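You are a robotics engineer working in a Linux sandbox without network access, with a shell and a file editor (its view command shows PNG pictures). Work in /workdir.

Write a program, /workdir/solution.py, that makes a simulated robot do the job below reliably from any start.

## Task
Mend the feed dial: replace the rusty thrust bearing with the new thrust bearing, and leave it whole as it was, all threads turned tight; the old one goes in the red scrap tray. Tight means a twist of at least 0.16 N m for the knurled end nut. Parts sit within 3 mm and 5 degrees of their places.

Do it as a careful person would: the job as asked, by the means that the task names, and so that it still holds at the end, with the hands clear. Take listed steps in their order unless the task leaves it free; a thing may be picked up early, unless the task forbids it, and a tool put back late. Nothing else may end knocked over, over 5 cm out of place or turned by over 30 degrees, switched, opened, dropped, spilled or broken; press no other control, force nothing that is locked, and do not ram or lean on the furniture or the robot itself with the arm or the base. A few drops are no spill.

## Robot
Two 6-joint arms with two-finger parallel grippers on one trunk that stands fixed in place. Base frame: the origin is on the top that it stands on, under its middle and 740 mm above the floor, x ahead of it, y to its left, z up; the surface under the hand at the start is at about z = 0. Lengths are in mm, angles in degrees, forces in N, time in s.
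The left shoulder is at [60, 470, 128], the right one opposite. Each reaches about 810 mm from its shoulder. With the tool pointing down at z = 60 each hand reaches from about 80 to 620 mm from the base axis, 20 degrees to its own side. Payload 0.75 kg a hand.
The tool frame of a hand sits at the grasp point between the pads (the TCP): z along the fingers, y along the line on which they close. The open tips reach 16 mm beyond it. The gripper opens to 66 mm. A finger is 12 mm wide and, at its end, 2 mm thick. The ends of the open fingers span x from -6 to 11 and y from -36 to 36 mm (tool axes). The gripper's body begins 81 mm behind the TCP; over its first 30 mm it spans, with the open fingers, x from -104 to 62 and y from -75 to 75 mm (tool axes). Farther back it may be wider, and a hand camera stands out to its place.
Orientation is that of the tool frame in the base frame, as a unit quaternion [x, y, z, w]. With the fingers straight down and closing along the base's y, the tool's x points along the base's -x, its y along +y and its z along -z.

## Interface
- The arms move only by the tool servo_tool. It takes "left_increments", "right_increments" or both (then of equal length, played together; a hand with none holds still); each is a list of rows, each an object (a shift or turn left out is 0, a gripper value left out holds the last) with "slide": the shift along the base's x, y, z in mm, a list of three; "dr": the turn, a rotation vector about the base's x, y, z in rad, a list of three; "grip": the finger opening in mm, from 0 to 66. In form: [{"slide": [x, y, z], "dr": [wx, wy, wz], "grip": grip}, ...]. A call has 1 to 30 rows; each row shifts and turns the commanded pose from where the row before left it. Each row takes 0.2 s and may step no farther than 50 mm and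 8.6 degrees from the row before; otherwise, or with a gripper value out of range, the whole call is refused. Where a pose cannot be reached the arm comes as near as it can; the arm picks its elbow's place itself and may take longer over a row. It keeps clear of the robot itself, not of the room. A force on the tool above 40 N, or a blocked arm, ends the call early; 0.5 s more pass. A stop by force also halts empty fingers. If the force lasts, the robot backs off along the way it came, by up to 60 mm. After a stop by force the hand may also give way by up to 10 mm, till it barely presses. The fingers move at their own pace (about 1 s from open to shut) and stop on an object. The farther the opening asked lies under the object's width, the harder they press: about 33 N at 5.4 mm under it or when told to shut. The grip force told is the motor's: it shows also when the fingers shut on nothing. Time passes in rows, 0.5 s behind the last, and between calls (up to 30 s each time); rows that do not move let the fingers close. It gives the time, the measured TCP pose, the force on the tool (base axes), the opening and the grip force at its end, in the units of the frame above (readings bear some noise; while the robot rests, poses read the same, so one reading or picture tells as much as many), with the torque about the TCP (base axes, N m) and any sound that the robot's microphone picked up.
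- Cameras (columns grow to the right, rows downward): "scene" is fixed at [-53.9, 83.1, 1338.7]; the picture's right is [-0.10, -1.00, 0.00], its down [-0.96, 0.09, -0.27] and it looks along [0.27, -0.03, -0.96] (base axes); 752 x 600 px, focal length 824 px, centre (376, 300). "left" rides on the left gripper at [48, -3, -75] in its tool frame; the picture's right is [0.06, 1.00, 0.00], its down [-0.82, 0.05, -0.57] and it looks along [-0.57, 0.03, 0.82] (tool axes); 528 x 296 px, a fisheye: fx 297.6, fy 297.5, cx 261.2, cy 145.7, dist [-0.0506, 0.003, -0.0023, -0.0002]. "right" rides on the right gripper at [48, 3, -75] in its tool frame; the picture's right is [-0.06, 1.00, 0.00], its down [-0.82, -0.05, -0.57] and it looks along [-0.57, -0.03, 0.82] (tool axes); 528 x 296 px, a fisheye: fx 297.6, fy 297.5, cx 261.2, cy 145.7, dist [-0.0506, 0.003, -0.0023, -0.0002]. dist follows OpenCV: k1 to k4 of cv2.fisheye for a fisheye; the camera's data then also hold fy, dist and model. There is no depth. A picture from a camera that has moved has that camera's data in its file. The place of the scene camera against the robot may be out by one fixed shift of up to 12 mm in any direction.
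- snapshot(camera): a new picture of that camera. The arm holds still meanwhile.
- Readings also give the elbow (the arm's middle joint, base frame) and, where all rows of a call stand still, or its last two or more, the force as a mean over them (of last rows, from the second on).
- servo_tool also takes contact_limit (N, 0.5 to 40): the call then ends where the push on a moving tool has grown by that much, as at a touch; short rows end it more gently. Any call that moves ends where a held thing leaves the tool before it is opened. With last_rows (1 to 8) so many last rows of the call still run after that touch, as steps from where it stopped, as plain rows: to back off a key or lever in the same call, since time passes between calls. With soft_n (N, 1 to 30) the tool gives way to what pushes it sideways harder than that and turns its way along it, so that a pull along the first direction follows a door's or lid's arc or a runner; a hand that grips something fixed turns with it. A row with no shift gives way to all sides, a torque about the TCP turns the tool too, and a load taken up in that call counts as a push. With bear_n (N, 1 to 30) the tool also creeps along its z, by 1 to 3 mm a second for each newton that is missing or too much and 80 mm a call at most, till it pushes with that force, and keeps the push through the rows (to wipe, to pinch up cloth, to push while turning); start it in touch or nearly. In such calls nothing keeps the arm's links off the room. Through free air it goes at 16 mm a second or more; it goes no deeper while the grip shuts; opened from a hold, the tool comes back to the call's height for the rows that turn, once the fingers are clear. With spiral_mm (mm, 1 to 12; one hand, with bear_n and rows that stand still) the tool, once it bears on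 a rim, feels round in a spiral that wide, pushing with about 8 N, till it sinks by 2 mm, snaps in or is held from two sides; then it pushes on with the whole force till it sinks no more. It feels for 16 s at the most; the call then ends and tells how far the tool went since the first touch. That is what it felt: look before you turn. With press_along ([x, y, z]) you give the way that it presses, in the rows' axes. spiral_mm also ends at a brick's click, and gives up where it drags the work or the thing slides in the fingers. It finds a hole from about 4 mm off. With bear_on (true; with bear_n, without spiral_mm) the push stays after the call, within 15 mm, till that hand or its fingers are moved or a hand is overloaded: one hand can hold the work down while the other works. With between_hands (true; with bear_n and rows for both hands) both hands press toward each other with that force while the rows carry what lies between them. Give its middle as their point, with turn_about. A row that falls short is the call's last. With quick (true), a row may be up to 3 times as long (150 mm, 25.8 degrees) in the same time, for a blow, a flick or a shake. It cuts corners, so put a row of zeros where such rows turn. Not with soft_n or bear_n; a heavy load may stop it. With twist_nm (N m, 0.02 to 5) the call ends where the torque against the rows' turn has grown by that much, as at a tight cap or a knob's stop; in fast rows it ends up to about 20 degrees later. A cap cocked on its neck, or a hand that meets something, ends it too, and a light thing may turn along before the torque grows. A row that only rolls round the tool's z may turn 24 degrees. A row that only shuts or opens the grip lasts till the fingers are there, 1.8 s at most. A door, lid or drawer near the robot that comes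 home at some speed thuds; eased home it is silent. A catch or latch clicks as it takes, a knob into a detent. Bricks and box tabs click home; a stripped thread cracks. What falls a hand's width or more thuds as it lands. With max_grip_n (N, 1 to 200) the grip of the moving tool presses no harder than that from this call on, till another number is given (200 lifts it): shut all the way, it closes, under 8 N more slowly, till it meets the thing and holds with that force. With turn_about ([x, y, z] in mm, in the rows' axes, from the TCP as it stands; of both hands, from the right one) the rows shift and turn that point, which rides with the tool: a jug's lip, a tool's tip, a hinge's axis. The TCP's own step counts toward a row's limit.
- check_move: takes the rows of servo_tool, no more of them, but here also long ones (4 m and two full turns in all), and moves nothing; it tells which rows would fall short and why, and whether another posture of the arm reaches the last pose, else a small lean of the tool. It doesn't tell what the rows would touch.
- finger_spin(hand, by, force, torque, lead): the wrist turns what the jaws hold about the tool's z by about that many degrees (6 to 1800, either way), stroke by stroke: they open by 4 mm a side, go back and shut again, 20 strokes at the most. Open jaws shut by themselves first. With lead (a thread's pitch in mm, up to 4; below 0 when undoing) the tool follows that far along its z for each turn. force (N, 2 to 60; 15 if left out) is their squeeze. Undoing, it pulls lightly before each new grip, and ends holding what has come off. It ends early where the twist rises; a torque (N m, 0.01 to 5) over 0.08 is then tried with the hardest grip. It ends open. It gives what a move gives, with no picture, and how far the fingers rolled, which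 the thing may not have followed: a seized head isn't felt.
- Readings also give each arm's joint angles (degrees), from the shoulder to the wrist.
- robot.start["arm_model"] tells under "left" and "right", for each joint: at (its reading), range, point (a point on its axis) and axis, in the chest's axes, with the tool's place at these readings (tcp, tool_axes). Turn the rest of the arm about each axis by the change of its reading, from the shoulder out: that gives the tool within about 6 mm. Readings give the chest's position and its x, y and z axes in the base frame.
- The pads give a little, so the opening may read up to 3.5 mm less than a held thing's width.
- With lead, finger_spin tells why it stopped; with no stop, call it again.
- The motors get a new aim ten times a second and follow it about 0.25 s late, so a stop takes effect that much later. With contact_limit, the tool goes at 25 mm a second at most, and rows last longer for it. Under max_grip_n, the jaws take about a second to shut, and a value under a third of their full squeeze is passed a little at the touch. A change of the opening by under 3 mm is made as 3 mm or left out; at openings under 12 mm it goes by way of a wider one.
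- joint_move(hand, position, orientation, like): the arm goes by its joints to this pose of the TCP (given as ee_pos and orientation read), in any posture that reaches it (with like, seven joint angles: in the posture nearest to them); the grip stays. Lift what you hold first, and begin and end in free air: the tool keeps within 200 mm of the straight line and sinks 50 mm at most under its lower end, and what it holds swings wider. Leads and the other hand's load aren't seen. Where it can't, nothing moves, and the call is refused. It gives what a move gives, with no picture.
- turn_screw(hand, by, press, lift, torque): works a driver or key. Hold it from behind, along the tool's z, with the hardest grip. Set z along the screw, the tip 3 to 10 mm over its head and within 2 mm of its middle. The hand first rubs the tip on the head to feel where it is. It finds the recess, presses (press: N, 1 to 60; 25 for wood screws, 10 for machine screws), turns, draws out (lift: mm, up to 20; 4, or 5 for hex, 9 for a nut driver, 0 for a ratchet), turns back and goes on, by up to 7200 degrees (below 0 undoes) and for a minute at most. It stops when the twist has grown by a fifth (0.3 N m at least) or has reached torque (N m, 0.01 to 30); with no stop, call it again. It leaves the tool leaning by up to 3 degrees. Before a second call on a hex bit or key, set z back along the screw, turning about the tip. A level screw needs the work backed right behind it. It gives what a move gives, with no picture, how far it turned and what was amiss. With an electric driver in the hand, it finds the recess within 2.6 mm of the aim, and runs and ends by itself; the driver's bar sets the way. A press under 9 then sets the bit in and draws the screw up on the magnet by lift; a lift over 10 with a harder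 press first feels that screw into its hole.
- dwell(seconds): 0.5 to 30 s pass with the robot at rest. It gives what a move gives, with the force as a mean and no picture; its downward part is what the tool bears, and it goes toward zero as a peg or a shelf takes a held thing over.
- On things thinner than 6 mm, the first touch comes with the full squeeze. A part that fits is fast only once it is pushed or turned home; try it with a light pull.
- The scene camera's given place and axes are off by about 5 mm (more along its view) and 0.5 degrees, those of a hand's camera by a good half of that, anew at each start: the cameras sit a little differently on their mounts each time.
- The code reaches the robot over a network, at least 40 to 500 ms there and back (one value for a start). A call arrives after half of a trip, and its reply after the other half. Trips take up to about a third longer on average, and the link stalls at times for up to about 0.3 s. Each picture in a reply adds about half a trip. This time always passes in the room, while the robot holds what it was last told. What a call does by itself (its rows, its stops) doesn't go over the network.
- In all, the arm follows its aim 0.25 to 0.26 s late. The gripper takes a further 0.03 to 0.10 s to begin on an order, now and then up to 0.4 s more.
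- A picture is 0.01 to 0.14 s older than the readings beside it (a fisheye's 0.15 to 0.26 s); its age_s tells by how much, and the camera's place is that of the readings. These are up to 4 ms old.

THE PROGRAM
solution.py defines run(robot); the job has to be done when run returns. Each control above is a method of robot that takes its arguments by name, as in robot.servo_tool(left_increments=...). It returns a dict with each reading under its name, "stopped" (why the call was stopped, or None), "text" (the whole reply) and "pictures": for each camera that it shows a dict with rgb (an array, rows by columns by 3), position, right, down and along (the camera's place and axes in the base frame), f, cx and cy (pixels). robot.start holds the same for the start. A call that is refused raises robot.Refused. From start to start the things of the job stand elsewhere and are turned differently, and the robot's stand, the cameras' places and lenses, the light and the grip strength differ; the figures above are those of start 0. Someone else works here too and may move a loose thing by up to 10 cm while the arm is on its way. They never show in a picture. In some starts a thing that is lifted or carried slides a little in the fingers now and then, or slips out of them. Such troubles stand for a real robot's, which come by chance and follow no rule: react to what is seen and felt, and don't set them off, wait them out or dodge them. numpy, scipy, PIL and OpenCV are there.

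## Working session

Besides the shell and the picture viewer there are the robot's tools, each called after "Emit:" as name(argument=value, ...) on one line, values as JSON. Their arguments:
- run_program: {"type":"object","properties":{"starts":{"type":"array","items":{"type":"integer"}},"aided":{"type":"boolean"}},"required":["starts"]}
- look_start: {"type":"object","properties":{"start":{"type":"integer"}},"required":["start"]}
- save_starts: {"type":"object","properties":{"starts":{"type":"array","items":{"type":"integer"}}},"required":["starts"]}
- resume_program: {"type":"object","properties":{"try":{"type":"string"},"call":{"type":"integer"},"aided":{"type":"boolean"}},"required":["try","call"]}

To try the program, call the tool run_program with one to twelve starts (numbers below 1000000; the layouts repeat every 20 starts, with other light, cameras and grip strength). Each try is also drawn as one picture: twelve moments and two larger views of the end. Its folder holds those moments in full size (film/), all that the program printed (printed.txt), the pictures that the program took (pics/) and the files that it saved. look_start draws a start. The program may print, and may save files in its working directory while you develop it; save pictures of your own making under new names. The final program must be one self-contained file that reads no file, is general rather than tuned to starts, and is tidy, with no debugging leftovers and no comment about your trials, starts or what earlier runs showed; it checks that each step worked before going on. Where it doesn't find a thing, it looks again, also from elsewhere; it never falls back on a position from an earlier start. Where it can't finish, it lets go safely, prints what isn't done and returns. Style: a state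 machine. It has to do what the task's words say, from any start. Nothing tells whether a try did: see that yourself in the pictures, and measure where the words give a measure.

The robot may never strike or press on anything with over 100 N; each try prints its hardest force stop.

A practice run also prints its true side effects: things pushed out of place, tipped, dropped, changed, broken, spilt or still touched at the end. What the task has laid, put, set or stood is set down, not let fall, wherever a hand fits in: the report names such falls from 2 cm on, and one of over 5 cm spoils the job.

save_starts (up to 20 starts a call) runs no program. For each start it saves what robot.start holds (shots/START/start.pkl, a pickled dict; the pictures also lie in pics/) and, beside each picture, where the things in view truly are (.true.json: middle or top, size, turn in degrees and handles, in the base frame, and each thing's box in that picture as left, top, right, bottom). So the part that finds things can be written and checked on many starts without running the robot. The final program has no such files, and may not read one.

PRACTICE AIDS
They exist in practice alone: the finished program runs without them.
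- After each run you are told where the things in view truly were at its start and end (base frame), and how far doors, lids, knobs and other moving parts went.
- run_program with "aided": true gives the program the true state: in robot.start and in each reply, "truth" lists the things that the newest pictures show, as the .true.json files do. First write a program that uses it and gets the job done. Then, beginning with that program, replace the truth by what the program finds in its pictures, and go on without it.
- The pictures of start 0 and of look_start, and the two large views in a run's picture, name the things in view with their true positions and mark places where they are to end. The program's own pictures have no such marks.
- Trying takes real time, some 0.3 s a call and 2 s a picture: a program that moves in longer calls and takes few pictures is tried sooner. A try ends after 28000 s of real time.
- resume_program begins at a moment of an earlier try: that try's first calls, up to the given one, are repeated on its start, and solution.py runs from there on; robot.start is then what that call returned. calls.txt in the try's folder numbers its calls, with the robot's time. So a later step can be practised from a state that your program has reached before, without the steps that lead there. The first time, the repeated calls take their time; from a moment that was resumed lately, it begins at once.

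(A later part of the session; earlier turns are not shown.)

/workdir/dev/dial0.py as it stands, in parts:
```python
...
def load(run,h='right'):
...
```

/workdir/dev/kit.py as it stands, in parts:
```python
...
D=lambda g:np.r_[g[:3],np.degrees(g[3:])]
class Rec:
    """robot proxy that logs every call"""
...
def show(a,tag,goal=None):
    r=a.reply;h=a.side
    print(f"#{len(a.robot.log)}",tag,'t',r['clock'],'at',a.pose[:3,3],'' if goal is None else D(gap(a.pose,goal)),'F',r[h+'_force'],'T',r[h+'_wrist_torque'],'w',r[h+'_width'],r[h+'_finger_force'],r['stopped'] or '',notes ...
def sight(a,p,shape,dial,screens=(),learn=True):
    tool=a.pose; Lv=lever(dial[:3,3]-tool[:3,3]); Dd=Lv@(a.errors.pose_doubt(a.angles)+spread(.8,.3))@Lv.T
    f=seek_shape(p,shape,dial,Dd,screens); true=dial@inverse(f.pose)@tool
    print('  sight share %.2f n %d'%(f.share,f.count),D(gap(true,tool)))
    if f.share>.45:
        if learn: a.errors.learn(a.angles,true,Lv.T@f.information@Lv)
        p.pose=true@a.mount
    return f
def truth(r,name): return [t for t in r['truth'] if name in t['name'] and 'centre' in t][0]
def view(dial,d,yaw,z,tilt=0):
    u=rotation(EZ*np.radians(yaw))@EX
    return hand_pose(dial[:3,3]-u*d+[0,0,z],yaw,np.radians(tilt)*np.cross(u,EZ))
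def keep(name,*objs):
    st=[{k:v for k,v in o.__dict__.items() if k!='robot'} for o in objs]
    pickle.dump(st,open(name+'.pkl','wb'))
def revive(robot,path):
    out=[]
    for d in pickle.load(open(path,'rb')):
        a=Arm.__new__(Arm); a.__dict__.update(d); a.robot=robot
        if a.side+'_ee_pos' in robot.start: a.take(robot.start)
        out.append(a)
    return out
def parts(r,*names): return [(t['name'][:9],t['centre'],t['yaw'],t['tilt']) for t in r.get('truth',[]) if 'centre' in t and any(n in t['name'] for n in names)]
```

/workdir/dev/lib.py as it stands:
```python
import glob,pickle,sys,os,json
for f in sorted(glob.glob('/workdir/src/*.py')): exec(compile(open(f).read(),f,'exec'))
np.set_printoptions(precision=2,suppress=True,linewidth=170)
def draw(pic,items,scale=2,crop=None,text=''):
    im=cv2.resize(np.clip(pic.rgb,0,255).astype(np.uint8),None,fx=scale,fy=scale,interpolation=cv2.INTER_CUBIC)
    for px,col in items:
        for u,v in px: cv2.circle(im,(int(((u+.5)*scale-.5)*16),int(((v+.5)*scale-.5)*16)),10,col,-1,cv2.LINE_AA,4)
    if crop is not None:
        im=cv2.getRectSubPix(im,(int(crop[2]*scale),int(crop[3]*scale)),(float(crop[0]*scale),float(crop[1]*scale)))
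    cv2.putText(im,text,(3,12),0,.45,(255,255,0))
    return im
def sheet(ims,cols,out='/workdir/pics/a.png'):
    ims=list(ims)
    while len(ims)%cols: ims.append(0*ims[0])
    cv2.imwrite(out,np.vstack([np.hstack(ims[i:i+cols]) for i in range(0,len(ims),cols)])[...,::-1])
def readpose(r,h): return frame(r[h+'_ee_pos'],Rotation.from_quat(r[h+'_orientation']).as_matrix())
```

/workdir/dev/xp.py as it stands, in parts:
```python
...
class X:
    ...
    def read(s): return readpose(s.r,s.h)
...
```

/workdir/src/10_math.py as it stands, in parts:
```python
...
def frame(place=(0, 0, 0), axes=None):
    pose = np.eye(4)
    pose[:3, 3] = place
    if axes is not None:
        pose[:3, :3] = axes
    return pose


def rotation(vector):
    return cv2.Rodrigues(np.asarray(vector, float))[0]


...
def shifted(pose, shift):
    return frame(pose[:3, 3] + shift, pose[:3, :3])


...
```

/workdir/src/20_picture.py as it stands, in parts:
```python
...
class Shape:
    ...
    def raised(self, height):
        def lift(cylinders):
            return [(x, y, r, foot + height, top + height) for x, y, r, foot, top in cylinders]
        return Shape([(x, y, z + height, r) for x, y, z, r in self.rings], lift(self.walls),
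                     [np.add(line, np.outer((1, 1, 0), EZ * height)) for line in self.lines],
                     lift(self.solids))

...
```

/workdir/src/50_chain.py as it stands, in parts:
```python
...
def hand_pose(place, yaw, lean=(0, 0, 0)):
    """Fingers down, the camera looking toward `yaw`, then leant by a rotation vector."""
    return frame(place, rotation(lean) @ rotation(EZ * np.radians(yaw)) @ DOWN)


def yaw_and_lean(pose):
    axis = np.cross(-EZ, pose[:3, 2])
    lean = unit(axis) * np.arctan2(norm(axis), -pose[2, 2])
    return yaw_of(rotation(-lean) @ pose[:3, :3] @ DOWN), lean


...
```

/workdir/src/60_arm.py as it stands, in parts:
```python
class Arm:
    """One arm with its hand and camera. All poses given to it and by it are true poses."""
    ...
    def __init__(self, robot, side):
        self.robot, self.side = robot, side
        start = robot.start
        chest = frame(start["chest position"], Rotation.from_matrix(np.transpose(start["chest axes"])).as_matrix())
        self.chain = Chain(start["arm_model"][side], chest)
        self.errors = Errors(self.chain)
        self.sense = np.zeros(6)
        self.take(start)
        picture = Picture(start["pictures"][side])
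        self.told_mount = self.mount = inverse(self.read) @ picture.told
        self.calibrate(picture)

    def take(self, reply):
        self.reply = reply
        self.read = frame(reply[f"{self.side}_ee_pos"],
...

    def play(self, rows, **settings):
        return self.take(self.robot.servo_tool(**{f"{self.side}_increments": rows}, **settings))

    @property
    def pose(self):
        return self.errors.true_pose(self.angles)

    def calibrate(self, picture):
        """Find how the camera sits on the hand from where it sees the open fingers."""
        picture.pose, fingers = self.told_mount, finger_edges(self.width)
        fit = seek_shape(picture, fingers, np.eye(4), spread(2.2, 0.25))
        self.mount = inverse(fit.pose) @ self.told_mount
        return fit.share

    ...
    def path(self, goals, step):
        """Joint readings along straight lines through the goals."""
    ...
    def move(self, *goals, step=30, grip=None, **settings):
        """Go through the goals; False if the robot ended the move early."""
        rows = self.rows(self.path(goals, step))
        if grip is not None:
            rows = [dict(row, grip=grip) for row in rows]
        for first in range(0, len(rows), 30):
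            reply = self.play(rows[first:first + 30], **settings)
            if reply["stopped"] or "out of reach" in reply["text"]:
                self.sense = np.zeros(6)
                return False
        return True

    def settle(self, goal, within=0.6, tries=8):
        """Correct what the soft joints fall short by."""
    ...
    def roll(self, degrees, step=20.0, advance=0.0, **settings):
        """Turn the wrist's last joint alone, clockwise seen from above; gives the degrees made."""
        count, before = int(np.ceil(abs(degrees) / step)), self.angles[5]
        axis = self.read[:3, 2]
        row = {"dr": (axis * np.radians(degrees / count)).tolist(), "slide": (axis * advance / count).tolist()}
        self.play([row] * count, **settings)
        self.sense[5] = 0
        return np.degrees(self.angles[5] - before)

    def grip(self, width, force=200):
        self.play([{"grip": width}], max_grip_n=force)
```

Emit:
resume_program(try="007_start4", call=27, aided=true)

```text
start 4: the program ran to its end; ended at 120 s after 47 calls; force stops 0; side effects: dial nut is still touched; picture: runs/008_start4/film.png
truly, at the start (base frame, mm): new thrust bearing middle [109.0, 45.0, 6.0], turned 63.0 degrees; graduated drum middle [320.0, -80.0, 93.0], turned -90.0 degrees; black lock ring middle [320.0, -80.0, 110.0], turned -90.0 degrees; ball crank middle [320.0, -86.0, 143.0], turned -90.0 degrees; knurled end nut middle [320.0, -80.0, 144.0], turned -90.0 degrees; rusty thrust bearing middle [320.0, -80.0, 76.0], turned -90.0 degrees; red scrap tray top [341.0, 100.0, 4.0], turned 80.0 degrees; green countersink middle [259.0, 453.0, 30.0], turned -90.0 degrees; yellow center drill middle [261.0, 509.0, 30.0], turned -90.0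 degrees; bronze reducing sleeve middle [388.0, 453.0, 30.0], turned -90.0 degrees; red bar stop middle [259.0, 397.0, 30.0], turned -90.0 degrees; bronze reducing sleeve middle [388.0, 509.0, 30.0], turned -90.0 degrees; bronze reducing sleeve middle [388.0, 397.0, 30.0], turned -90.0 degrees; tooling board middle [305.0, 425.0, 15.0], turned -90.0 degrees; blue twist drill middle [250.0, 341.0, 30.0], turned -90.0 degrees; bronze reducing sleeve middle [388.0, 341.0, 30.0], turned -90.0 degrees
truly, at the end (base frame, mm): new thrust bearing middle [109.0, 45.0, 6.0], turned 63.0 degrees; graduated drum middle [320.0, -80.0, 93.0], turned -90.0 degrees; black lock ring middle [320.0, -80.0, 110.0], turned -90.0 degrees; ball crank middle [320.0, -86.0, 143.0], turned -90.0 degrees; knurled end nut middle [320.0, -80.0, 148.0], turned -15.0 degrees; rusty thrust bearing middle [320.0, -80.0, 76.0], turned -90.0 degrees; red scrap tray top [341.0, 100.0, 4.0], turned 80.0 degrees; red scrap tray middle [341.0, 100.0, 13.0], turned -100.0 degrees; feed dial leaflet middle [598.0, -126.0, 133.0], turned -89.0 degrees; green countersink middle [259.0, 453.0, 30.0], turned -90.0 degrees; yellow center drill middle [261.0, 509.0, 30.0], turned -90.0 degrees; bronze reducing sleeve middle [388.0, 453.0, 30.0], turned -90.0 degrees; red bar stop middle [259.0, 397.0, 30.0], turned -90.0 degrees; bronze reducing sleeve middle [388.0, 509.0, 30.0], turned -90.0 degrees; bronze reducing sleeve middle [388.0, 397.0, 30.0], turned -90.0 degrees; tooling board middle [305.0, 425.0, 15.0], turned -90.0 degrees
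1 back t 74.1 at [313.87 -75.25 167.53] [-6.13  4.75  8.63 -3.4   3.25  0.  ] F [5.9, 13.5, 5.2] T [-0.21, 0.07, 0.06] w 35.6 1.0  
#25 settled t 79.4 at [320.07 -80.44 159.7 ] [ 0.07 -0.44  0.8   0.04 -0.15  0.16] F [-7.1, -11.9, -4.4] T [0.28, -0.18, 0.05] w 35.3 0.1  
#26 shut t 80.8 at [320.37 -79.83 160.14] [0.37 0.17 1.24 0.01 0.01 0.17] F [-3.5, -7.6, 0.1] T [0.18, -0.12, -0.03] w 26.2 32.6  
-14.818477610211033
#27 15 t 82.3 at [320.45 -79.88 160.06] [ 0.45  0.12  1.16  0.2   0.13 14.9 ] F [-5.7, -9.4, -0.2] T [0.1, -0.36, -0.06] w 26.2 33.1  
-224.35079990075158
#28 turned t 86.3 at [320.5  -78.9  160.76] [ 0.5   1.1   1.86 -2.12  1.04  0.  ] F [-1.0, -1.5, 4.8] T [0.32, -0.15, -0.05] w 26.4 32.6  
    [('ball cran', [320.0, -86.0, 143.0], -90.0, 0), ('knurled e', [320.0, -80.0, 146.0], -133.0, 0)]
240.67430031146895
#31 back t 91.7 at [319.88 -77.43 161.85] [-0.12  2.57  2.25 -2.54  2.65  0.  ] F [2.9, 4.0, 2.5] T [-0.28, 0.05, 0.05] w 35.4 0.0  
#35 settled t 96.9 at [319.97 -80.12 159.85] [-0.03 -0.12  0.25 -0.12  0.06  0.19] F [-8.0, -11.6, -4.1] T [0.22, -0.05, -0.03] w 35.4 0.0  
#36 shut t 98.2 at [320.47 -79.92 159.82] [ 0.47  0.08  0.22  0.07 -0.06 -0.07] F [-6.7, -9.1, -0.5] T [0.22, -0.2, 0.05] w 26.2 32.8  
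-14.804720930227063
#37 15 t 99.6 at [320.56 -79.89 159.84] [ 0.56  0.11  0.24  0.1   0.02 14.71] F [-1.8, -4.0, 1.3] T [-0.47, 0.17, -0.07] w 26.2 33.3  
-224.4962967693943
#38 turned t 103.5 at [320.3 -79.  160.8] [ 0.3   1.    1.2  -2.36  1.17  0.  ] F [-1.0, 0.7, 4.9] T [0.37, -0.13, 0.0] w 26.4 32.6  
    [('ball cran', [320.0, -86.0, 143.0], -90.0, 0), ('knurled e', [320.0, -80.0, 147.0], 106.0, 0)]
239.39666676006485
#41 back t 109.2 at [322.45 -79.37 160.8 ] [ 2.45  0.63  0.5  -2.77  1.84  0.  ] F [-3.1, -4.4, -1.3] T [0.19, -0.16, -0.02] w 35.4 0.0  
#43 settled t 112.0 at [320.47 -79.91 159.73] [ 0.47  0.09 -0.57  0.13  0.04 -0.14] F [9.4, 14.9, 2.5] T [-0.28, 0.08, 0.0] w 35.4 0.0  
#44 shut t 113.3 at [320.57 -79.8  159.75] [ 0.57  0.2  -0.55  0.19  0.14 -0.29] F [5.4, 10.1, -0.2] T [-0.02, -0.06, -0.01] w 26.3 33.3  
-15.167699672632873
#45 15 t 114.9 at [320.74 -79.94 159.78] [ 0.74  0.06 -0.52  0.56  0.3  14.69] F [7.4, 12.8, 1.7] T [-0.4, 0.01, -0.07] w 26.2 33.4  
-223.83851355746728
#46 turned t 118.9 at [320.8 -79.  161.6] [ 0.8   1.    1.3  -3.04  1.43  0.  ] F [3.0, 5.2, 0.1] T [0.36, -0.06, -0.01] w 26.5 33.2  
    [('ball cran', [320.0, -86.0, 143.0], -90.0, 0), ('knurled e', [320.0, -80.0, 148.0], -15.0, 0)]
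```

```bash
cd /workdir && head -22 runs/008_start4/printed.txt | cut -c1-170; python3 - <<'E'
import sys; sys.path.insert(0,'/workdir/dev')
from kit import *
pics,dial,log=pickle.load(open('runs/008_start4/log.pkl','rb'))
sheet([draw(p,[],2,(264,130,200,200),t) for t,p,_,_ in pics[-3:]],3)
E
```

```text
149.34976433815942
#2 back t 40.5 at [318.28 -81.2  153.23] [-1.72 -1.2  -4.27 -1.54 -0.03 -0.  ] F [-7.1, -12.0, -4.5] T [0.27, -0.11, 0.01] w 35.0 0.0  
#6 settled t 45.8 at [319.47 -80.22 158.17] [-0.53 -0.22  0.67 -0.06  0.16  0.17] F [3.0, 6.1, -2.2] T [0.25, -0.24, 0.05] w 35.0 0.2  
#7 shut t 47.1 at [320.37 -79.91 158.33] [0.37 0.09 0.83 0.3  0.08 0.01] F [4.0, 6.3, -0.3] T [0.16, -0.27, 0.07] w 26.9 33.3  
-13.179208883687544
#8 15 t 48.6 at [321.43 -80.94 158.38] [ 1.43 -0.94  0.88  0.35  0.25 12.94] F [5.2, 8.9, 0.1] T [0.13, -0.17, -0.3] w 26.5 32.7  
-225.4434223763315
#9 turned t 52.5 at [319.11 -78.9  159.8 ] [-0.89  1.1   2.3  -2.81  1.53  0.  ] F [4.4, 7.4, 0.0] T [0.45, -0.18, 0.0] w 26.5 32.5  
    [('ball cran', [320.0, -86.0, 143.0], -90.0, 0), ('knurled e', [320.0, -80.0, 144.0], 135.0, 0)]
238.91994259949416
#12 back t 57.8 at [319.74 -80.68 166.62] [-0.26 -0.68  8.42 -3.66  3.21 -0.  ] F [4.8, 8.9, 3.0] T [-0.28, 0.1, 0.01] w 34.5 0.1  
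#15 settled t 61.7 at [319.87 -80.03 157.87] [-0.13 -0.03 -0.33 -0.22  0.12  0.02] F [9.5, 14.7, 1.2] T [-0.16, 0.18, -0.05] w 34.5 0.1  
#16 shut t 63.1 at [320.67 -80.13 157.94] [ 0.67 -0.13 -0.26 -0.02  0.    0.11] F [10.2, 17.2, 1.5] T [-0.35, 0.23, -0.05] w 26.9 33.2  
-15.147484775954748
#17 15 t 64.7 at [320.84 -80.24 157.86] [ 0.84 -0.24 -0.34  0.67  0.24 14.94] F [9.0, 11.9, 0.3] T [-0.36, -0.01, -0.01] w 26.9 33.1  
-224.11987908639358
#18 turned t 68.6 at [320.2  -79.   159.47] [ 0.2   1.    1.27 -2.69  1.41 -0.  ] F [2.8, 3.6, -0.3] T [0.42, -0.18, 0.01] w 27.3 33.1  
    [('ball cran', [320.0, -86.0, 143.0], -90.0, 0), ('knurled e', [320.0, -80.0, 145.0], 0.0, 0)]
239.76387634496572
#21 back t 74.1 at [313.87 -75.25 167.53] [-6.13  4.75  8.63 -3.4   3.25  0.  ] F [5.9, 13.5, 5.2] T [-0.21, 0.07, 0.06] w 35.6 1.0  
#25 settled t 79.4 at [320.07 -80.44 159.7 ] [ 0.07 -0.44  0.8   0.04 -0.15  0.16] F [-7.1, -11.9, -4.4] T [0.28, -0.18, 0.05] w 35.3 0.1  
#26 shut t 80.8 at [320.37 -79.83 160.14] [0.37 0.17 1.24 0.01 0.01 0.17] F [-3.5, -7.6, 0.1] T [0.18, -0.12, -0.03] w 26.2 32.6  
```

View /workdir/pics/a.png

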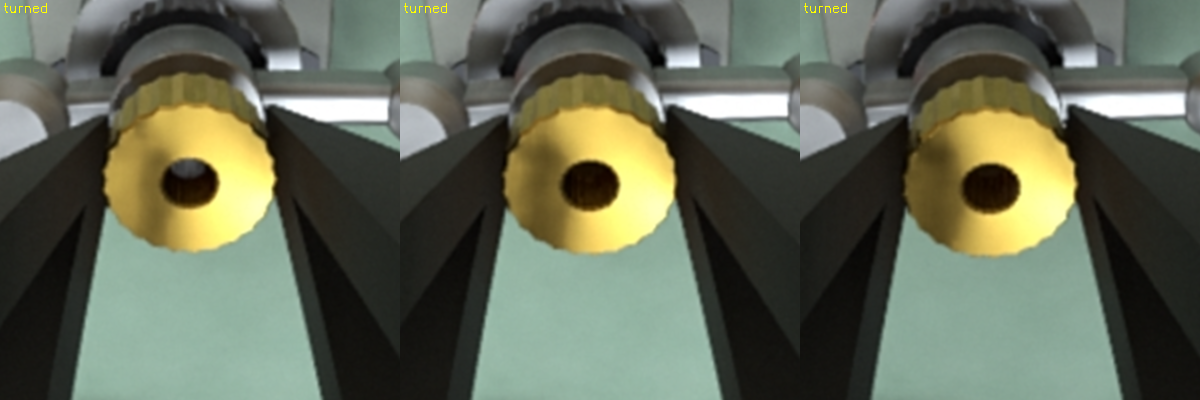

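```bash
cd /workdir && python3 - <<'E'
p='/workdir/src/60_arm.py'; s=open(p).read()
s=s.replace("""        self.calibrate(picture)

    def take""","""        self.calibrate(picture)
        self.aim = hand_pose((0, 0, 0), 0)[:3, 2]

    def take""")
s=s.replace('''    def play(self, rows, **settings):
        return self.take(self.robot.servo_tool(**{f"{self.side}_increments": rows}, **settings))
''','''    def play(self, rows, **settings):
        """Run rows; False if the robot ended them early."""
        for first in range(0, len(rows), 30):
            reply = self.take(self.robot.servo_tool(**{f"{self.side}_increments": rows[first:first + 30]}, **settings))
            if reply["stopped"] or "out of reach" in reply["text"]:
                self.sense = np.zeros(6)
                return False
            for row in rows[first:first + 30]:
                self.aim = rotation(row.get("dr", np.zeros(3))) @ self.aim
        return True
''')
s=s.replace('''        if grip is not None:
            rows = [dict(row, grip=grip) for row in rows]
        for first in range(0, len(rows), 30):
            reply = self.play(rows[first:first + 30], **settings)
            if reply["stopped"] or "out of reach" in reply["text"]:
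                self.sense = np.zeros(6)
                return False
        return True
''','''        return self.play(rows if grip is None else [dict(row, grip=grip) for row in rows], **settings)
''')
s=s.replace("axis = self.read[:3, 2]","axis = self.aim")
open(p,'w').write(s)
E
cat > solution.py <<'E'
import sys; sys.path.insert(0,'/workdir/dev')
from kit import *
def run(robot):
    robot=Rec(robot); a=Arm(robot,'right'); pics=[]
    dial=frame(np.array(truth(robot.start,'end nut')['centre'])*[1,1,0]); at=lambda z,yaw:hand_pose(dial[:3,3]+EZ*z,yaw)
    whole=BASE+BEARING.raised(70)+DRUM.raised(82)+RING.raised(104)+CRANK.raised(116)+NUT.raised(135)
    def look(tag):
        p=a.look(); pics.append((tag,p,a.pose,a.width)); return p
    Y=lambda:yaw_and_lean(a.pose)[0]
    try:
        for d,yaw,z in ((80,0,210),(70,65,205),(60,135,205)):
            a.move(view(dial,d,yaw,z)); sight(a,look('v'),whole,dial)
        a.move(at(195,90),grip=38); a.settle(at(195,90),1.5)
        a.move(at(160,90),step=8); a.settle(at(158,90))
        z=158
        for k in range(14):
            a.grip(35); q=a.angles; a.roll(150-np.degrees(a.angles[5]),24); print(k,'back dq',np.degrees(a.angles-q),D(gap(a.pose,at(z,Y()))))
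            n=len(robot.log); a.settle(at(z,Y()),1); n=len(robot.log)-n
            a.grip(0); q=a.angles; a.roll(-300,15,advance=-1); z+=1.04; print('  ',n,'turn dq',np.degrees(a.angles-q),D(gap(a.pose,at(z,Y()))),a.width,parts(a.reply,'nut'))
            if k>2:
                p0=a.pose; a.play([dict(slide=[0,0,4])]*3); rise=a.pose[2,3]-p0[2,3]; print('   pull',D(gap(a.pose,p0)),a.force)
                if rise>5: break
                a.play([dict(slide=[0,0,-6])]*2)
        keep('arm',a); print('calls',len(robot.log))
        a.move(at(195,Y()),step=8); look('nut held'); print(parts(robot.log[-1][2],'nut','crank'),a.pose[:3,3])
        a.move(view(dial,45,0,200)); look('tip')
    finally:
        pickle.dump((pics,dial,robot.log),open('log.pkl','wb'))
E
```

```text
(no output)
```

Emit:
run_program(starts=[4], aided=true)

```text
start 4: the program ran to its end; ended at 150 s after 72 calls; force stops 0; side effects: dial nut is still touched; picture: runs/009_start4/film.png
truly, at the start (base frame, mm): new thrust bearing middle [109.0, 45.0, 6.0], turned 63.0 degrees; graduated drum middle [320.0, -80.0, 93.0], turned -90.0 degrees; black lock ring middle [320.0, -80.0, 110.0], turned -90.0 degrees; ball crank middle [320.0, -86.0, 143.0], turned -90.0 degrees; knurled end nut middle [320.0, -80.0, 144.0], turned -90.0 degrees; rusty thrust bearing middle [320.0, -80.0, 76.0], turned -90.0 degrees; red scrap tray top [341.0, 100.0, 4.0], turned 80.0 degrees; green countersink middle [259.0, 453.0, 30.0], turned -90.0 degrees; yellow center drill middle [261.0, 509.0, 30.0], turned -90.0 degrees; bronze reducing sleeve middle [388.0, 453.0, 30.0], turned -90.0 degrees; red bar stop middle [259.0, 397.0, 30.0], turned -90.0 degrees; bronze reducing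 sleeve middle [388.0, 509.0, 30.0], turned -90.0 degrees; bronze reducing sleeve middle [388.0, 397.0, 30.0], turned -90.0 degrees; tooling board middle [305.0, 425.0, 15.0], turned -90.0 degrees; blue twist drill middle [250.0, 341.0, 30.0], turned -90.0 degrees; bronze reducing sleeve middle [388.0, 341.0, 30.0], turned -90.0 degrees
truly, at the end (base frame, mm): new thrust bearing middle [109.0, 45.0, 6.0], turned 63.0 degrees; graduated drum middle [320.0, -80.0, 93.0], turned -90.0 degrees; black lock ring middle [320.0, -80.0, 110.0], turned -90.0 degrees; ball crank middle [320.0, -86.0, 143.0], turned -90.0 degrees; knurled end nut middle [272.0, -80.0, 187.0], turned -77.0 degrees; rusty thrust bearing middle [320.0, -80.0, 76.0], turned -90.0 degrees; red scrap tray top [341.0, 100.0, 4.0], turned 80.0 degrees; red scrap tray middle [341.0, 100.0, 13.0], turned -100.0 degrees; green countersink middle [259.0, 453.0, 30.0], turned -90.0 degrees; yellow center drill middle [261.0, 509.0, 30.0], turned -90.0 degrees; bronze reducing sleeve middle [388.0, 453.0, 30.0], turned -90.0 degrees; red bar stop middle [259.0, 397.0, 30.0], turned -90.0 degrees; bronze reducing sleeve middle [388.0, 509.0, 30.0], turned -90.0 degrees; bronze reducing sleeve middle [388.0, 397.0, 30.0], turned -90.0 degrees; tooling board middle [305.0, 425.0, 15.0], turned -90.0 degrees; blue twist drill middle [250.0, 341.0, 30.0], turned -90.0 degrees
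08]
  sight share 0.71 n 628 [ 0.05  0.29  1.2   0.05 -0.22  0.08]
0 back dq [  0.26   0.01   0.28  -0.29  -0.29 179.65] [-0.94  1.97 -2.27 -0.2  -0.95  0.  ]
   1 turn dq [  -0.07    0.34   -0.66    0.31    0.76 -299.53] [-0.14 -0.03  0.05 -0.6   0.53  0.  ] 26.3 [('knurled e', [320.0, -80.0, 145.0], -166.0, 0)]
1 back dq [ -0.01   0.09   0.21  -0.37  -0.49 300.04] [ 1.58 -0.02 -1.72 -0.47 -0.12  0.  ]
   1 turn dq [  -0.15   -0.15    0.02    0.42   -0.08 -299.29] [ 0.07  0.09  1.65  0.4   0.18 -0.  ] 26.3 [('knurled e', [320.0, -80.0, 146.0], 134.0, 0)]
2 back dq [  0.09  -0.1    0.54  -0.04  -0.43 299.52] [-1.12 -0.69 -0.36  0.33 -0.14  0.  ]
   1 turn dq [  -0.06    0.29   -0.57   -0.04    0.63 -299.64] [ 0.78  0.57  1.4  -0.31  0.25 -0.  ] 26.3 [('knurled e', [320.0, -80.0, 147.0], 73.0, 0)]
3 back dq [ -0.17   0.01   0.57   0.07  -0.4  299.67] [ 1.16 -0.66 -1.68 -0.13  0.2  -0.  ]
   1 turn dq [  -0.02   -0.02   -0.19    0.03    0.25 -299.04] [ 0.37  0.07  0.42 -0.18  0.17  0.  ] 26.3 [('knurled e', [320.0, -80.0, 148.0], 13.0, 0)]
   pull [-0.8  -0.28  2.88 -0.4   0.26  0.51] [ -5.4 -10.3 -29. ]
4 back dq [  0.21  -0.2    0.33  -0.16  -0.41 300.  ] [-0.98  1.61  3.27  0.24 -0.22 -0.  ]
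   2 turn dq [   0.01    0.35   -0.68    0.22    0.72 -299.4 ] [-0.44 -0.    0.11 -0.52  0.68  0.  ] 26.3 [('knurled e', [320.0, -80.0, 149.0], -46.0, 0)]
   pull [ 0.09  0.02  0.27 -0.8   0.52  0.51] [ -7.6 -12.9 -17.3]
5 back dq [ -0.25   0.04   0.62   0.01  -0.65 299.29] [ 1.54 -0.74 -3.48 -0.35  0.45 -0.  ]
   1 turn dq [  -0.18   -0.18    0.08    0.19   -0.12 -299.28] [ 0.89  0.67  2.3   0.51 -0.26 -0.  ] 26.3 [('knurled e', [320.0, -80.0, 150.0], -107.0, 0)]
   pull [-0.71 -0.58  2.84 -0.79  0.41  0.16] [ -5.8 -11.3 -26.7]
6 back dq [ -0.02   0.     0.53  -0.05  -0.6  299.45] [ 1.31  1.21  2.1   0.49 -0.63  0.  ]
   2 turn dq [  -0.09    0.18   -0.43    0.37    0.45 -299.85] [ 0.07  0.22  0.57 -0.12  0.53  0.  ] 26.3 [('knurled e', [320.0, -80.0, 151.0], -166.0, 0)]
   pull [-0.01  0.01  0.24 -0.68  0.43  0.26] [ -5.1  -7.2 -17.4]
7 back dq [ -0.05  -0.01   0.44  -0.24  -0.37 299.57] [ 0.23 -2.15 -5.26 -0.68  0.46  0.  ]
   5 turn dq [  -0.06    0.28   -0.49    0.17    0.46 -299.87] [ 0.37  0.49 -2.16 -0.33  0.48  0.  ] 26.3 [('knurled e', [320.0, -80.0, 151.0], 134.0, 1)]
   pull [ 0.5  -0.05  8.6   0.02  0.01  0.42] [-6.4 -9.8 -4.6]
calls 68
[('ball cran', [320.0, -86.0, 143.0], -90.0, 0), ('knurled e', [323.0, -79.0, 188.0], 134.0, 0)] [323.14 -78.69 201.1 ]
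```

```bash
cd /workdir && python3 - <<'E'
import sys; sys.path.insert(0,'/workdir/dev')
from kit import *
pics,dial,log=pickle.load(open('runs/009_start4/log.pkl','rb'))
sheet([draw(p,[],2,(264,120,280,240),t) for t,p,_,_ in pics[-2:]],2)
E
```

```text
(no output)
```

View /workdir/pics/a.png

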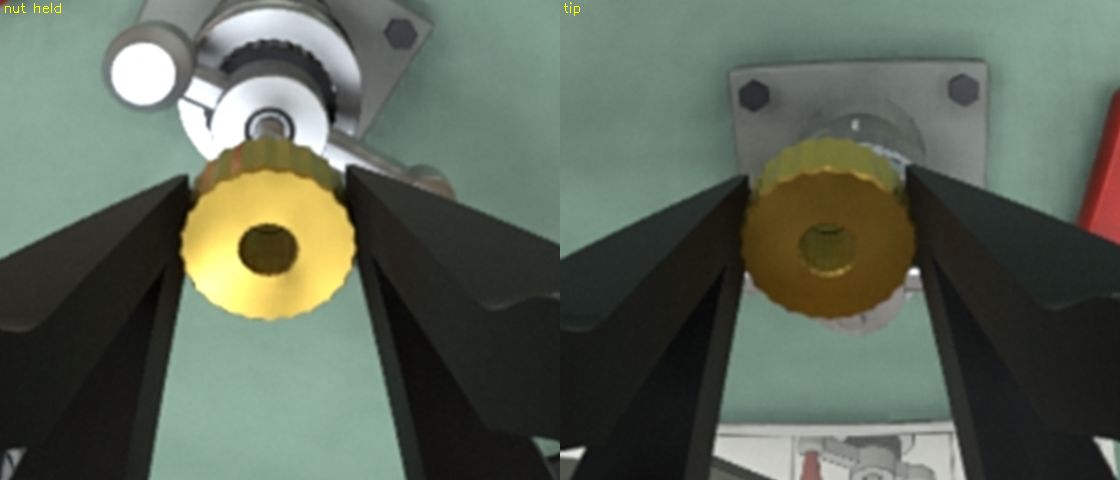

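```bash
cd /workdir && cat > solution.py <<'E'
import sys; sys.path.insert(0,'/workdir/dev')
from kit import *
def run(robot):
    robot=Rec(robot); a,=revive(robot,'/workdir/runs/009_start4/arm.pkl'); pics=[]
    dial=frame((320,-80,0)); at=lambda z,yaw,o=dial,x=0:hand_pose(o[:3,3]+EZ*z,yaw)@frame((-x,0,0))
    stack=[('rusty',BEARING,70),('drum',DRUM,82),('lock',RING,104),('crank',CRANK,116)]
    def shape():
        s=BASE
        for _,sh,z in stack: s=s+sh.raised(z)
        return s
    def look(tag):
        p=a.look(); pics.append((tag,p,a.pose,a.width,robot.log[-1][2]['truth'])); return p
    Y=lambda:yaw_and_lean(a.pose)[0]
    def put(name,spot,z,yaw,width):
        o=frame(spot); a.move(at(215,yaw,o)); a.move(at(z+25,yaw,o)); a.settle(at(z+25,yaw,o),1.5); look(name+' over'); print(parts(robot.log[-1][2],name),a.pose[:3,3])
        for dz in (8,4,1,-2,-5):
            a.move(at(z+dz,yaw,o),step=5); show(a,'  lower %d'%dz,at(z,yaw,o))
        a.play([dict(slide=[0,0,4])]); a.grip(width); show(a,'open',at(z,yaw,o)); look(name+' down'); print(parts(robot.log[-1][2],name))
        a.move(at(z+45,yaw,o),step=10); look(name+' left'); a.move(at(110,yaw,o)); look(name+' high'); a.move(at(215,yaw,o))
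    def survey(tag):
        for v in ((45,90,195),(90,45,200),(110,45,150,30)): a.move(view(dial,*v)); sight(a,look(tag),shape(),dial)
        a.move(view(dial,90,45,210))
    def take(name,z,yaw,width):
        a.move(at(205,yaw,x=2.5),grip=width); a.move(at(170,yaw,x=2.5),step=10); a.settle(at(170,yaw,x=2.5),1)
        a.move(at(z+2,yaw,x=2.5),step=8); a.settle(at(z,yaw,x=2.5)); look(name+' open'); a.grip(0); show(a,'shut',at(z,yaw,x=2.5)); look(name+' shut'); g=a.pose; stack.pop()
        for zz in range(z+15,190,20):
            a.move(shifted(g,EZ*(zz-z)),step=4); show(a,'  up',shifted(g,EZ*(zz-z)))
        a.move(at(205,yaw,x=2.5),step=10); look(name+' held'); print(parts(robot.log[-1][2],name),a.pose[:3,3])
        a.move(view(dial,70,yaw,205)); sight(a,look(name+' back'),shape(),dial,learn=False)
    try:
        a.move(at(200,Y()),step=8); put('nut',(220,-130,0),20,45,45); survey('crank on')
        take('crank',137,90,46); put('crank',(310,-270,0),21,90,46); survey('ring on')
        take('lock',122,60,54); put('lock',(210,-200,0),18,60,54); survey('drum on')
        take('drum',106,60,66); put('drum',(390,-200,0),24,60,66); survey('bearing on')
        take('rusty',89,60,50); put('rusty',(200,-60,0),19,60,50); survey('bare')
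        keep('arm',a); print('calls',len(robot.log)+68)
    finally:
        pickle.dump((pics,dial,robot.log),open('log.pkl','wb'))
E
```

```text
(no output)
```

Emit:
resume_program(try="009_start4", call=68, aided=true)

```text
start 4: the program ran to its end; ended at 421 s after 203 calls; force stops 0; side effects: none; picture: runs/010_start4/film.png
truly, at the start (base frame, mm): new thrust bearing middle [109.0, 45.0, 6.0], turned 63.0 degrees; graduated drum middle [320.0, -80.0, 93.0], turned -90.0 degrees; black lock ring middle [320.0, -80.0, 110.0], turned -90.0 degrees; ball crank middle [320.0, -86.0, 143.0], turned -90.0 degrees; knurled end nut middle [320.0, -80.0, 144.0], turned -90.0 degrees; rusty thrust bearing middle [320.0, -80.0, 76.0], turned -90.0 degrees; red scrap tray top [341.0, 100.0, 4.0], turned 80.0 degrees; green countersink middle [259.0, 453.0, 30.0], turned -90.0 degrees; yellow center drill middle [261.0, 509.0, 30.0], turned -90.0 degrees; bronze reducing sleeve middle [388.0, 453.0, 30.0], turned -90.0 degrees; red bar stop middle [259.0, 397.0, 30.0], turned -90.0 degrees; bronze reducing sleeve middle [388.0, 509.0, 30.0], turned -90.0 degrees; bronze reducing sleeve middle [388.0, 397.0, 30.0], turned -90.0 degrees; tooling board middle [305.0, 425.0, 15.0], turned -90.0 degrees; blue twist drill middle [250.0, 341.0, 30.0], turned -90.0 degrees; bronze reducing sleeve middle [388.0, 341.0, 30.0], turned -90.0 degrees
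truly, at the end (base frame, mm): new thrust bearing middle [109.0, 45.0, 6.0], turned 63.0 degrees; graduated drum middle [390.0, -202.0, 11.0], turned -89.0 degrees; black lock ring middle [210.0, -202.0, 6.0], turned -91.0 degrees; ball crank middle [313.0, -278.0, 27.0], turned -76.0 degrees; knurled end nut middle [219.0, -130.0, 9.0], turned -31.0 degrees; rusty thrust bearing middle [200.0, -62.0, 6.0], turned -90.0 degrees; red scrap tray top [341.0, 100.0, 4.0], turned 80.0 degrees; green countersink middle [259.0, 453.0, 30.0], turned -90.0 degrees; yellow center drill middle [261.0, 509.0, 30.0], turned -90.0 degrees; bronze reducing sleeve middle [388.0, 453.0, 30.0], turned -90.0 degrees; red bar stop middle [259.0, 397.0, 30.0], turned -90.0 degrees; bronze reducing sleeve middle [388.0, 509.0, 30.0], turned -90.0 degrees; bronze reducing sleeve middle [388.0, 397.0, 30.0], turned -90.0 degrees; tooling board middle [305.0, 425.0, 15.0], turned -90.0 degrees; blue twist drill middle [250.0, 341.0, 30.0], turned -90.0 degrees; red scrap tray middle [341.0, 100.0, 13.0], turned -100.0 degrees
t 345.8 at [ 390.01 -199.38   22.41] [ 0.01  0.62 -1.59 -0.22 -0.52  0.6 ] F [1.6, 1.2, 3.2] T [-0.17, 0.28, -0.02] w 66.0 0.0  
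[('graduated', [390.0, -202.0, 11.0], -89.0, 0)]
  sight share 0.73 n 462 [ 0.87  0.27 -0.17 -0.    0.29  0.03]
  sight share 0.78 n 463 [ 0.21  0.15 -0.19 -0.12 -0.04 -0.04]
  sight share 0.87 n 475 [ 0.12 -0.05  0.68 -0.07  0.15  0.08]
#169 shut t 374.9 at [321.1  -77.82  88.51] [-0.15  0.01 -0.49  0.08  0.25 -0.  ] F [-6.2, -10.0, 0.9] T [0.05, 0.01, 0.02] w 33.3 32.8  
#171   up t 377.2 at [321.35 -77.81  98.86] [ 0.8   0.26 -4.5  -0.8   0.39 -0.04] F [1.2, 0.1, -8.8] T [0.27, -0.17, 0.02] w 33.3 33.1  
#172   up t 379.5 at [321.43 -77.73 123.49] [ 0.88  0.35  0.12 -0.11  0.13 -0.16] F [1.7, 1.9, -8.2] T [0.22, -0.18, 0.02] w 33.3 32.8  
#173   up t 381.4 at [321.53 -77.77 143.41] [ 0.98  0.3   0.05 -0.15 -0.01 -0.13] F [0.6, -0.9, -7.6] T [0.28, -0.11, -0.04] w 33.3 33.3  
#174   up t 383.3 at [321.58 -76.65 163.07] [ 1.03  1.43 -0.29  0.32 -0.39  0.09] F [2.4, 1.5, -6.7] T [0.24, -0.16, -0.01] w 33.3 33.3  
#175   up t 385.5 at [320.16 -75.96 185.21] [-0.39  2.12  1.85  0.32 -0.12  0.26] F [0.2, 2.2, -5.8] T [0.23, -0.22, -0.01] w 33.3 33.2  
[('rusty thr', [319.0, -80.0, 195.0], -90.0, 0)] [320.71 -78.37 207.66]
  sight share 0.39 n 314 [-0.05 -0.04 -0.09  0.    0.06  0.07]
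[('rusty thr', [199.0, -63.0, 29.0], -90.0, 0)] [199.7  -60.43  42.7 ]
#184   lower 8 t 396.8 at [198.91 -58.08  28.79] [-1.09  1.92  9.79  0.06  0.1  -0.22] F [1.0, 1.5, 4.3] T [-0.23, 0.15, -0.02] w 33.3 32.6  
#185   lower 4 t 398.1 at [200.74 -59.53  22.64] [ 0.74  0.47  3.64 -0.23 -0.07  0.16] F [-0.8, 1.4, 3.1] T [-0.26, 0.14, -0.08] w 33.3 33.0  
#186   lower 1 t 399.2 at [200.57 -61.16  19.54] [ 0.57 -1.16  0.54 -0.18 -0.19  0.08] F [0.0, -0.1, 5.5] T [-0.16, 0.08, 0.04] w 33.3 32.9  
#187   lower -2 t 400.4 at [200.71 -60.66  19.39] [ 0.71 -0.66  0.39  0.18  0.4  -0.02] F [-2.1, -5.0, 9.5] T [-0.43, -0.11, 0.03] w 33.3 33.0  
#188   lower -5 t 401.7 at [200.9  -59.64  19.21] [ 0.9   0.36  0.21  0.28 -0.08 -0.18] F [-2.3, -9.0, 18.9] T [-0.47, 0.3, -0.04] w 33.3 32.7  
#190 open t 404.1 at [206.29 -62.77  17.73] [ 6.29 -2.77 -1.27 -0.41 -0.45 -0.03] F [-0.1, -9.9, 14.8] T [0.28, 0.41, 0.19] w 49.5 0.1  
[('rusty thr', [200.0, -62.0, 6.0], -90.0, 0)]
  sight share 0.67 n 331 [ 0.43  0.06  0.05 -0.    0.26 -0.03]
  sight share 0.74 n 354 [ 0.09  0.3  -0.18 -0.08 -0.02 -0.01]
  sight share 0.87 n 372 [ 0.06 -0.19  0.58  0.06  0.07  0.01]
calls 271
```

```bash
cd /workdir && head -78 runs/010_start4/printed.txt | sed -E 's/ t [0-9.]+ at \[[^]]*\]//; s/ T \[[^]]*\]//; s/ +/ /g' | cut -c1-130; python3 - <<'E'
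import sys; sys.path.insert(0,'/workdir/dev')
from kit import *
pics,dial,log=pickle.load(open('runs/010_start4/log.pkl','rb'))
print([(i,t[0]) for i,t in enumerate(pics) if 'bare' in t[0] or ' on' in t[0]])
S=[x for x in pics if x[0] in('bare','bearing on','crank on')]
sheet([draw(S[i][1],[],2,(264,140,200,260),S[i][0]) for i in (0,2,3,5,6,8)],3)
E
```

```text
[('knurled e', [221.0, -132.0, 32.0], -32.0, 1)] [ 219.9 -130.73 44.81]
#7 lower 8 [ 0.45 1.92 9.12 0.16 -0.17 0.58] F [-0.6, 1.1, 4.5] w 26.3 32.4 
#8 lower 4 [-0.92 1.83 4.57 0.3 0.12 0.81] F [-0.8, 1.6, 5.0] w 26.3 32.7 
#9 lower 1 [-1.89 1.2 1.7 0.14 0.17 0.69] F [-0.7, 3.7, 5.9] w 26.3 32.8 
#10 lower -2 [-1.93 1.24 1.44 0.35 -0.13 0.53] F [-1.6, 3.2, 18.3] w 26.3 32.9 
#11 lower -5 [-1.93 1.23 1.14 0.24 -0.18 0.32] F [-7.9, -9.7, 24.6] w 26.3 33.1 
#13 open [-1.48 1.06 -0.95 -0.06 -0.42 0.31] F [-6.5, -6.4, 12.1] w 45.3 0.1 
[('knurled e', [219.0, -130.0, 9.0], -31.0, 0)]
 sight share 0.63 n 560 [ 0.06 -0.08 -0.12 0.08 0.18 0.01]
 sight share 0.70 n 537 [ 0.09 0.19 0.15 -0.01 -0.16 0. ]
 sight share 0.73 n 670 [-0.29 -1.05 0.05 0.2 -0.13 -0.04]
#40 shut [ 0.15 -0.18 1.07 0.1 -0.22 -0.03] F [1.4, 2.3, -0.2] w 29.0 32.9 
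#42 up [-0.11 0.42 -4.58 -0.51 0.25 -0.11] F [2.2, 3.3, -10.0] w 28.9 33.6 
#43 up [-0.27 2.2 -1.93 -0.35 0.09 -0.03] F [1.4, 2.3, -10.0] w 28.9 33.4 
[('ball cran', [322.0, -85.0, 212.0], -78.0, 1)] [321.46 -77.12 207.37]
 sight share 0.35 n 455 [ 0.12 0.03 -0.42 0.09 0.2 -0.11]
[('ball cran', [311.0, -280.0, 51.0], -79.0, 1)] [ 308.79 -271.1 44.54]
#52 lower 8 [ 1.29 -0.56 9.03 0.18 -0.37 -0.05] F [1.3, 0.7, 3.2] w 28.9 32.2 
#53 lower 4 [ 0.13 0.71 3.68 -0.06 0.19 -0.07] F [0.4, 0.2, 2.9] w 28.9 32.6 
#54 lower 1 [-0.45 0.25 1.59 -0.24 0.18 0.08] F [0.4, 1.4, 2.9] w 28.9 33.2 
#55 lower -2 [-0.21 0.19 -0.55 -0.01 -0.08 0.06] F [0.8, 0.3, 14.7] w 28.9 33.4 
#56 lower -5 [ 0.95 1.48 -1.24 0.27 -0.59 -0.03] F [-3.4, -1.8, 20.4] w 28.8 33.0 
#58 open [ 0.82 -0.35 -3.16 0.14 -0.26 -0.04] F [0.8, 2.1, 4.8] w 45.8 0.1 
[('ball cran', [313.0, -278.0, 27.0], -76.0, 0)]
 sight share 0.79 n 550 [ 0.33 -0.48 -0.25 0.26 0.28 -0.02]
 sight share 0.74 n 515 [-0.07 0.28 -0.3 -0.09 -0.14 0.02]
 sight share 0.75 n 620 [-0.32 -0.52 0.33 0.18 -0.06 0. ]
#86 shut [ 0.09 -0.24 0.92 0.21 0.08 0.21] F [-3.3, -5.3, -0.1] w 37.1 33.3 
#88 up [ 0.58 0.56 -3.56 -0.61 0.31 -0.1 ] F [1.3, 1.9, -7.9] w 37.1 32.8 
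#89 up [ 0.68 -0.01 -0.7 -0.13 -0.07 -0.12] F [1.2, 1.2, -7.5] w 37.1 33.3 
#90 up [ 0.53 1.12 1.16 -0.08 -0.16 -0.07] F [2.6, 2.1, -7.2] w 37.1 32.6 
[('black loc', [320.0, -79.0, 195.0], -90.0, 0)] [321.56 -77.11 208.37]
 sight share 0.41 n 420 [ 0.07 -0.04 -0.14 0.06 -0.16 -0.03]
[('black loc', [209.0, -204.0, 27.0], -91.0, 0)] [ 210.01 -200.98 40.48]
#99 lower 8 [ 0.84 1.47 9.78 -0.02 -0.07 -0.03] F [0.6, 1.1, 3.9] w 37.1 32.7 
#100 lower 4 [-0.07 -0.18 3.93 -0.04 -0.1 -0.07] F [1.1, 0.9, 4.9] w 37.1 33.1 
#101 lower 1 [-0.26 0.27 0.99 0.07 0.21 -0.08] F [-1.1, 0.0, 7.3] w 37.1 33.2 
#102 lower -2 [-0.21 0.62 0.95 0.16 -0.01 -0.09] F [-0.7, -0.7, 19.4] w 37.2 33.3 
#103 lower -5 [ 0.47 1.68 -1.39 0.62 -0.16 -0.11] F [-3.4, -5.5, 25.7] w 37.3 33.2 
#105 open [ 0.48 1.66 -1.29 0.52 -0.22 -0.2 ] F [-1.9, -2.4, 0.5] w 54.2 0.0 
[('black loc', [210.0, -202.0, 6.0], -91.0, 0)]
 sight share 0.77 n 447 [ 0.52 -0.66 -0.18 0.14 0.32 0.02]
 sight share 0.78 n 471 [-0.22 0.16 -0.19 -0.08 -0.16 -0.01]
 sight share 0.78 n 546 [-0.09 -0.52 0.34 0.11 0.01 -0.03]
#127 shut [ 0.03 0.3 -0.03 0.14 0.17 -0.05] F [-2.1, -3.2, 1.6] w 55.4 33.2 
#129 up [ 0.84 -0.07 -5.39 -0.64 0.32 -0.05] F [1.0, 1.4, -10.0] w 55.4 32.6 
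#130 up [ 0.41 -0.07 -1.24 -0.42 0.46 -0.05] F [2.0, 1.6, -9.6] w 55.4 32.9 
#131 up [ 1.56 1.24 1.9 0.52 -0.32 -0.03] F [1.7, 2.2, -7.4] w 55.4 32.3 
#132 up [ 1.29 0.5 2.93 0.32 -0.17 -0.12] F [0.5, 0.7, -8.1] w 55.4 33.1 
[('graduated', [319.0, -80.0, 192.0], -90.0, 0)] [320.53 -78.04 205.39]
 sight share 0.15 n 478 [ 0.25 1.23 0.74 0.65 -0.14 0.14]
[('graduated', [388.0, -202.0, 35.0], -90.0, 0)] [ 388.87 -200.32 47.98]
#142 lower 8 [ 1.2 0.36 9.79 0.18 -0.16 0.11] F [0.9, 0.2, 2.8] w 55.4 32.3 
#143 lower 4 [ 1.44 0.38 3.44 -0. -0.14 -0.28] F [1.1, -0.2, 2.8] w 55.4 32.6 
#144 lower 1 [ 0.15 0.42 1.21 0.1 0.17 -0.19] F [0.6, 0.3, 2.9] w 55.4 32.9 
#145 lower -2 [ 0.05 0.12 -0.46 0.04 0.27 -0.19] F [-0.3, -0.1, 7.2] w 55.4 33.3 
#146 lower -5 [ 0.51 1.44 -0.89 -0.11 -0.46 0.61] F [1.6, 1.3, 14.9] w 55.5 33.2 
#148 open [ 0.01 0.62 -1.59 -0.22 -0.52 0.6 ] F [1.6, 1.2, 3.2] w 66.0 0.0 
[('graduated', [390.0, -202.0, 11.0], -89.0, 0)]
 sight share 0.73 n 462 [ 0.87 0.27 -0.17 -0. 0.29 0.03]
 sight share 0.78 n 463 [ 0.21 0.15 -0.19 -0.12 -0.04 -0.04]
 sight share 0.87 n 475 [ 0.12 -0.05 0.68 -0.07 0.15 0.08]
#169 shut [-0.15 0.01 -0.49 0.08 0.25 -0. ] F [-6.2, -10.0, 0.9] w 33.3 32.8 
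#171 up [ 0.8 0.26 -4.5 -0.8 0.39 -0.04] F [1.2, 0.1, -8.8] w 33.3 33.1 
#172 up [ 0.88 0.35 0.12 -0.11 0.13 -0.16] F [1.7, 1.9, -8.2] w 33.3 32.8 
#173 up [ 0.98 0.3 0.05 -0.15 -0.01 -0.13] F [0.6, -0.9, -7.6] w 33.3 33.3 
#174 up [ 1.03 1.43 -0.29 0.32 -0.39 0.09] F [2.4, 1.5, -6.7] w 33.3 33.3 
#175 up [-0.39 2.12 1.85 0.32 -0.12 0.26] F [0.2, 2.2, -5.8] w 33.3 33.2 
[('rusty thr', [319.0, -80.0, 195.0], -90.0, 0)] [320.71 -78.37 207.66]
 sight share 0.39 n 314 [-0.05 -0.04 -0.09 0. 0.06 0.07]
[('rusty thr', [199.0, -63.0, 29.0], -90.0, 0)] [199.7 -60.43 42.7 ]
#184 lower 8 [-1.09 1.92 9.79 0.06 0.1 -0.22] F [1.0, 1.5, 4.3] w 33.3 32.6 
#185 lower 4 [ 0.74 0.47 3.64 -0.23 -0.07 0.16] F [-0.8, 1.4, 3.1] w 33.3 33.0 
#186 lower 1 [ 0.57 -1.16 0.54 -0.18 -0.19 0.08] F [0.0, -0.1, 5.5] w 33.3 32.9 
#187 lower -2 [ 0.71 -0.66 0.39 0.18 0.4 -0.02] F [-2.1, -5.0, 9.5] w 33.3 33.0 
#188 lower -5 [ 0.9 0.36 0.21 0.28 -0.08 -0.18] F [-2.3, -9.0, 18.9] w 33.3 32.7 
#190 open [ 6.29 -2.77 -1.27 -0.41 -0.45 -0.03] F [-0.1, -9.9, 14.8] w 49.5 0.1 
[('rusty thr', [200.0, -62.0, 6.0], -90.0, 0)]
[(4, 'crank on'), (5, 'crank on'), (6, 'crank on'), (15, 'ring on'), (16, 'ring on'), (17, 'ring on'), (26, 'drum on'), (27, 'drum on'), (28, 'drum on'), (37, 'bearing on'), (38, 'bearing on'), (39, 'bearing on'), (48, 'bare'), (49, 'bare'), (50, 'bare')]
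```

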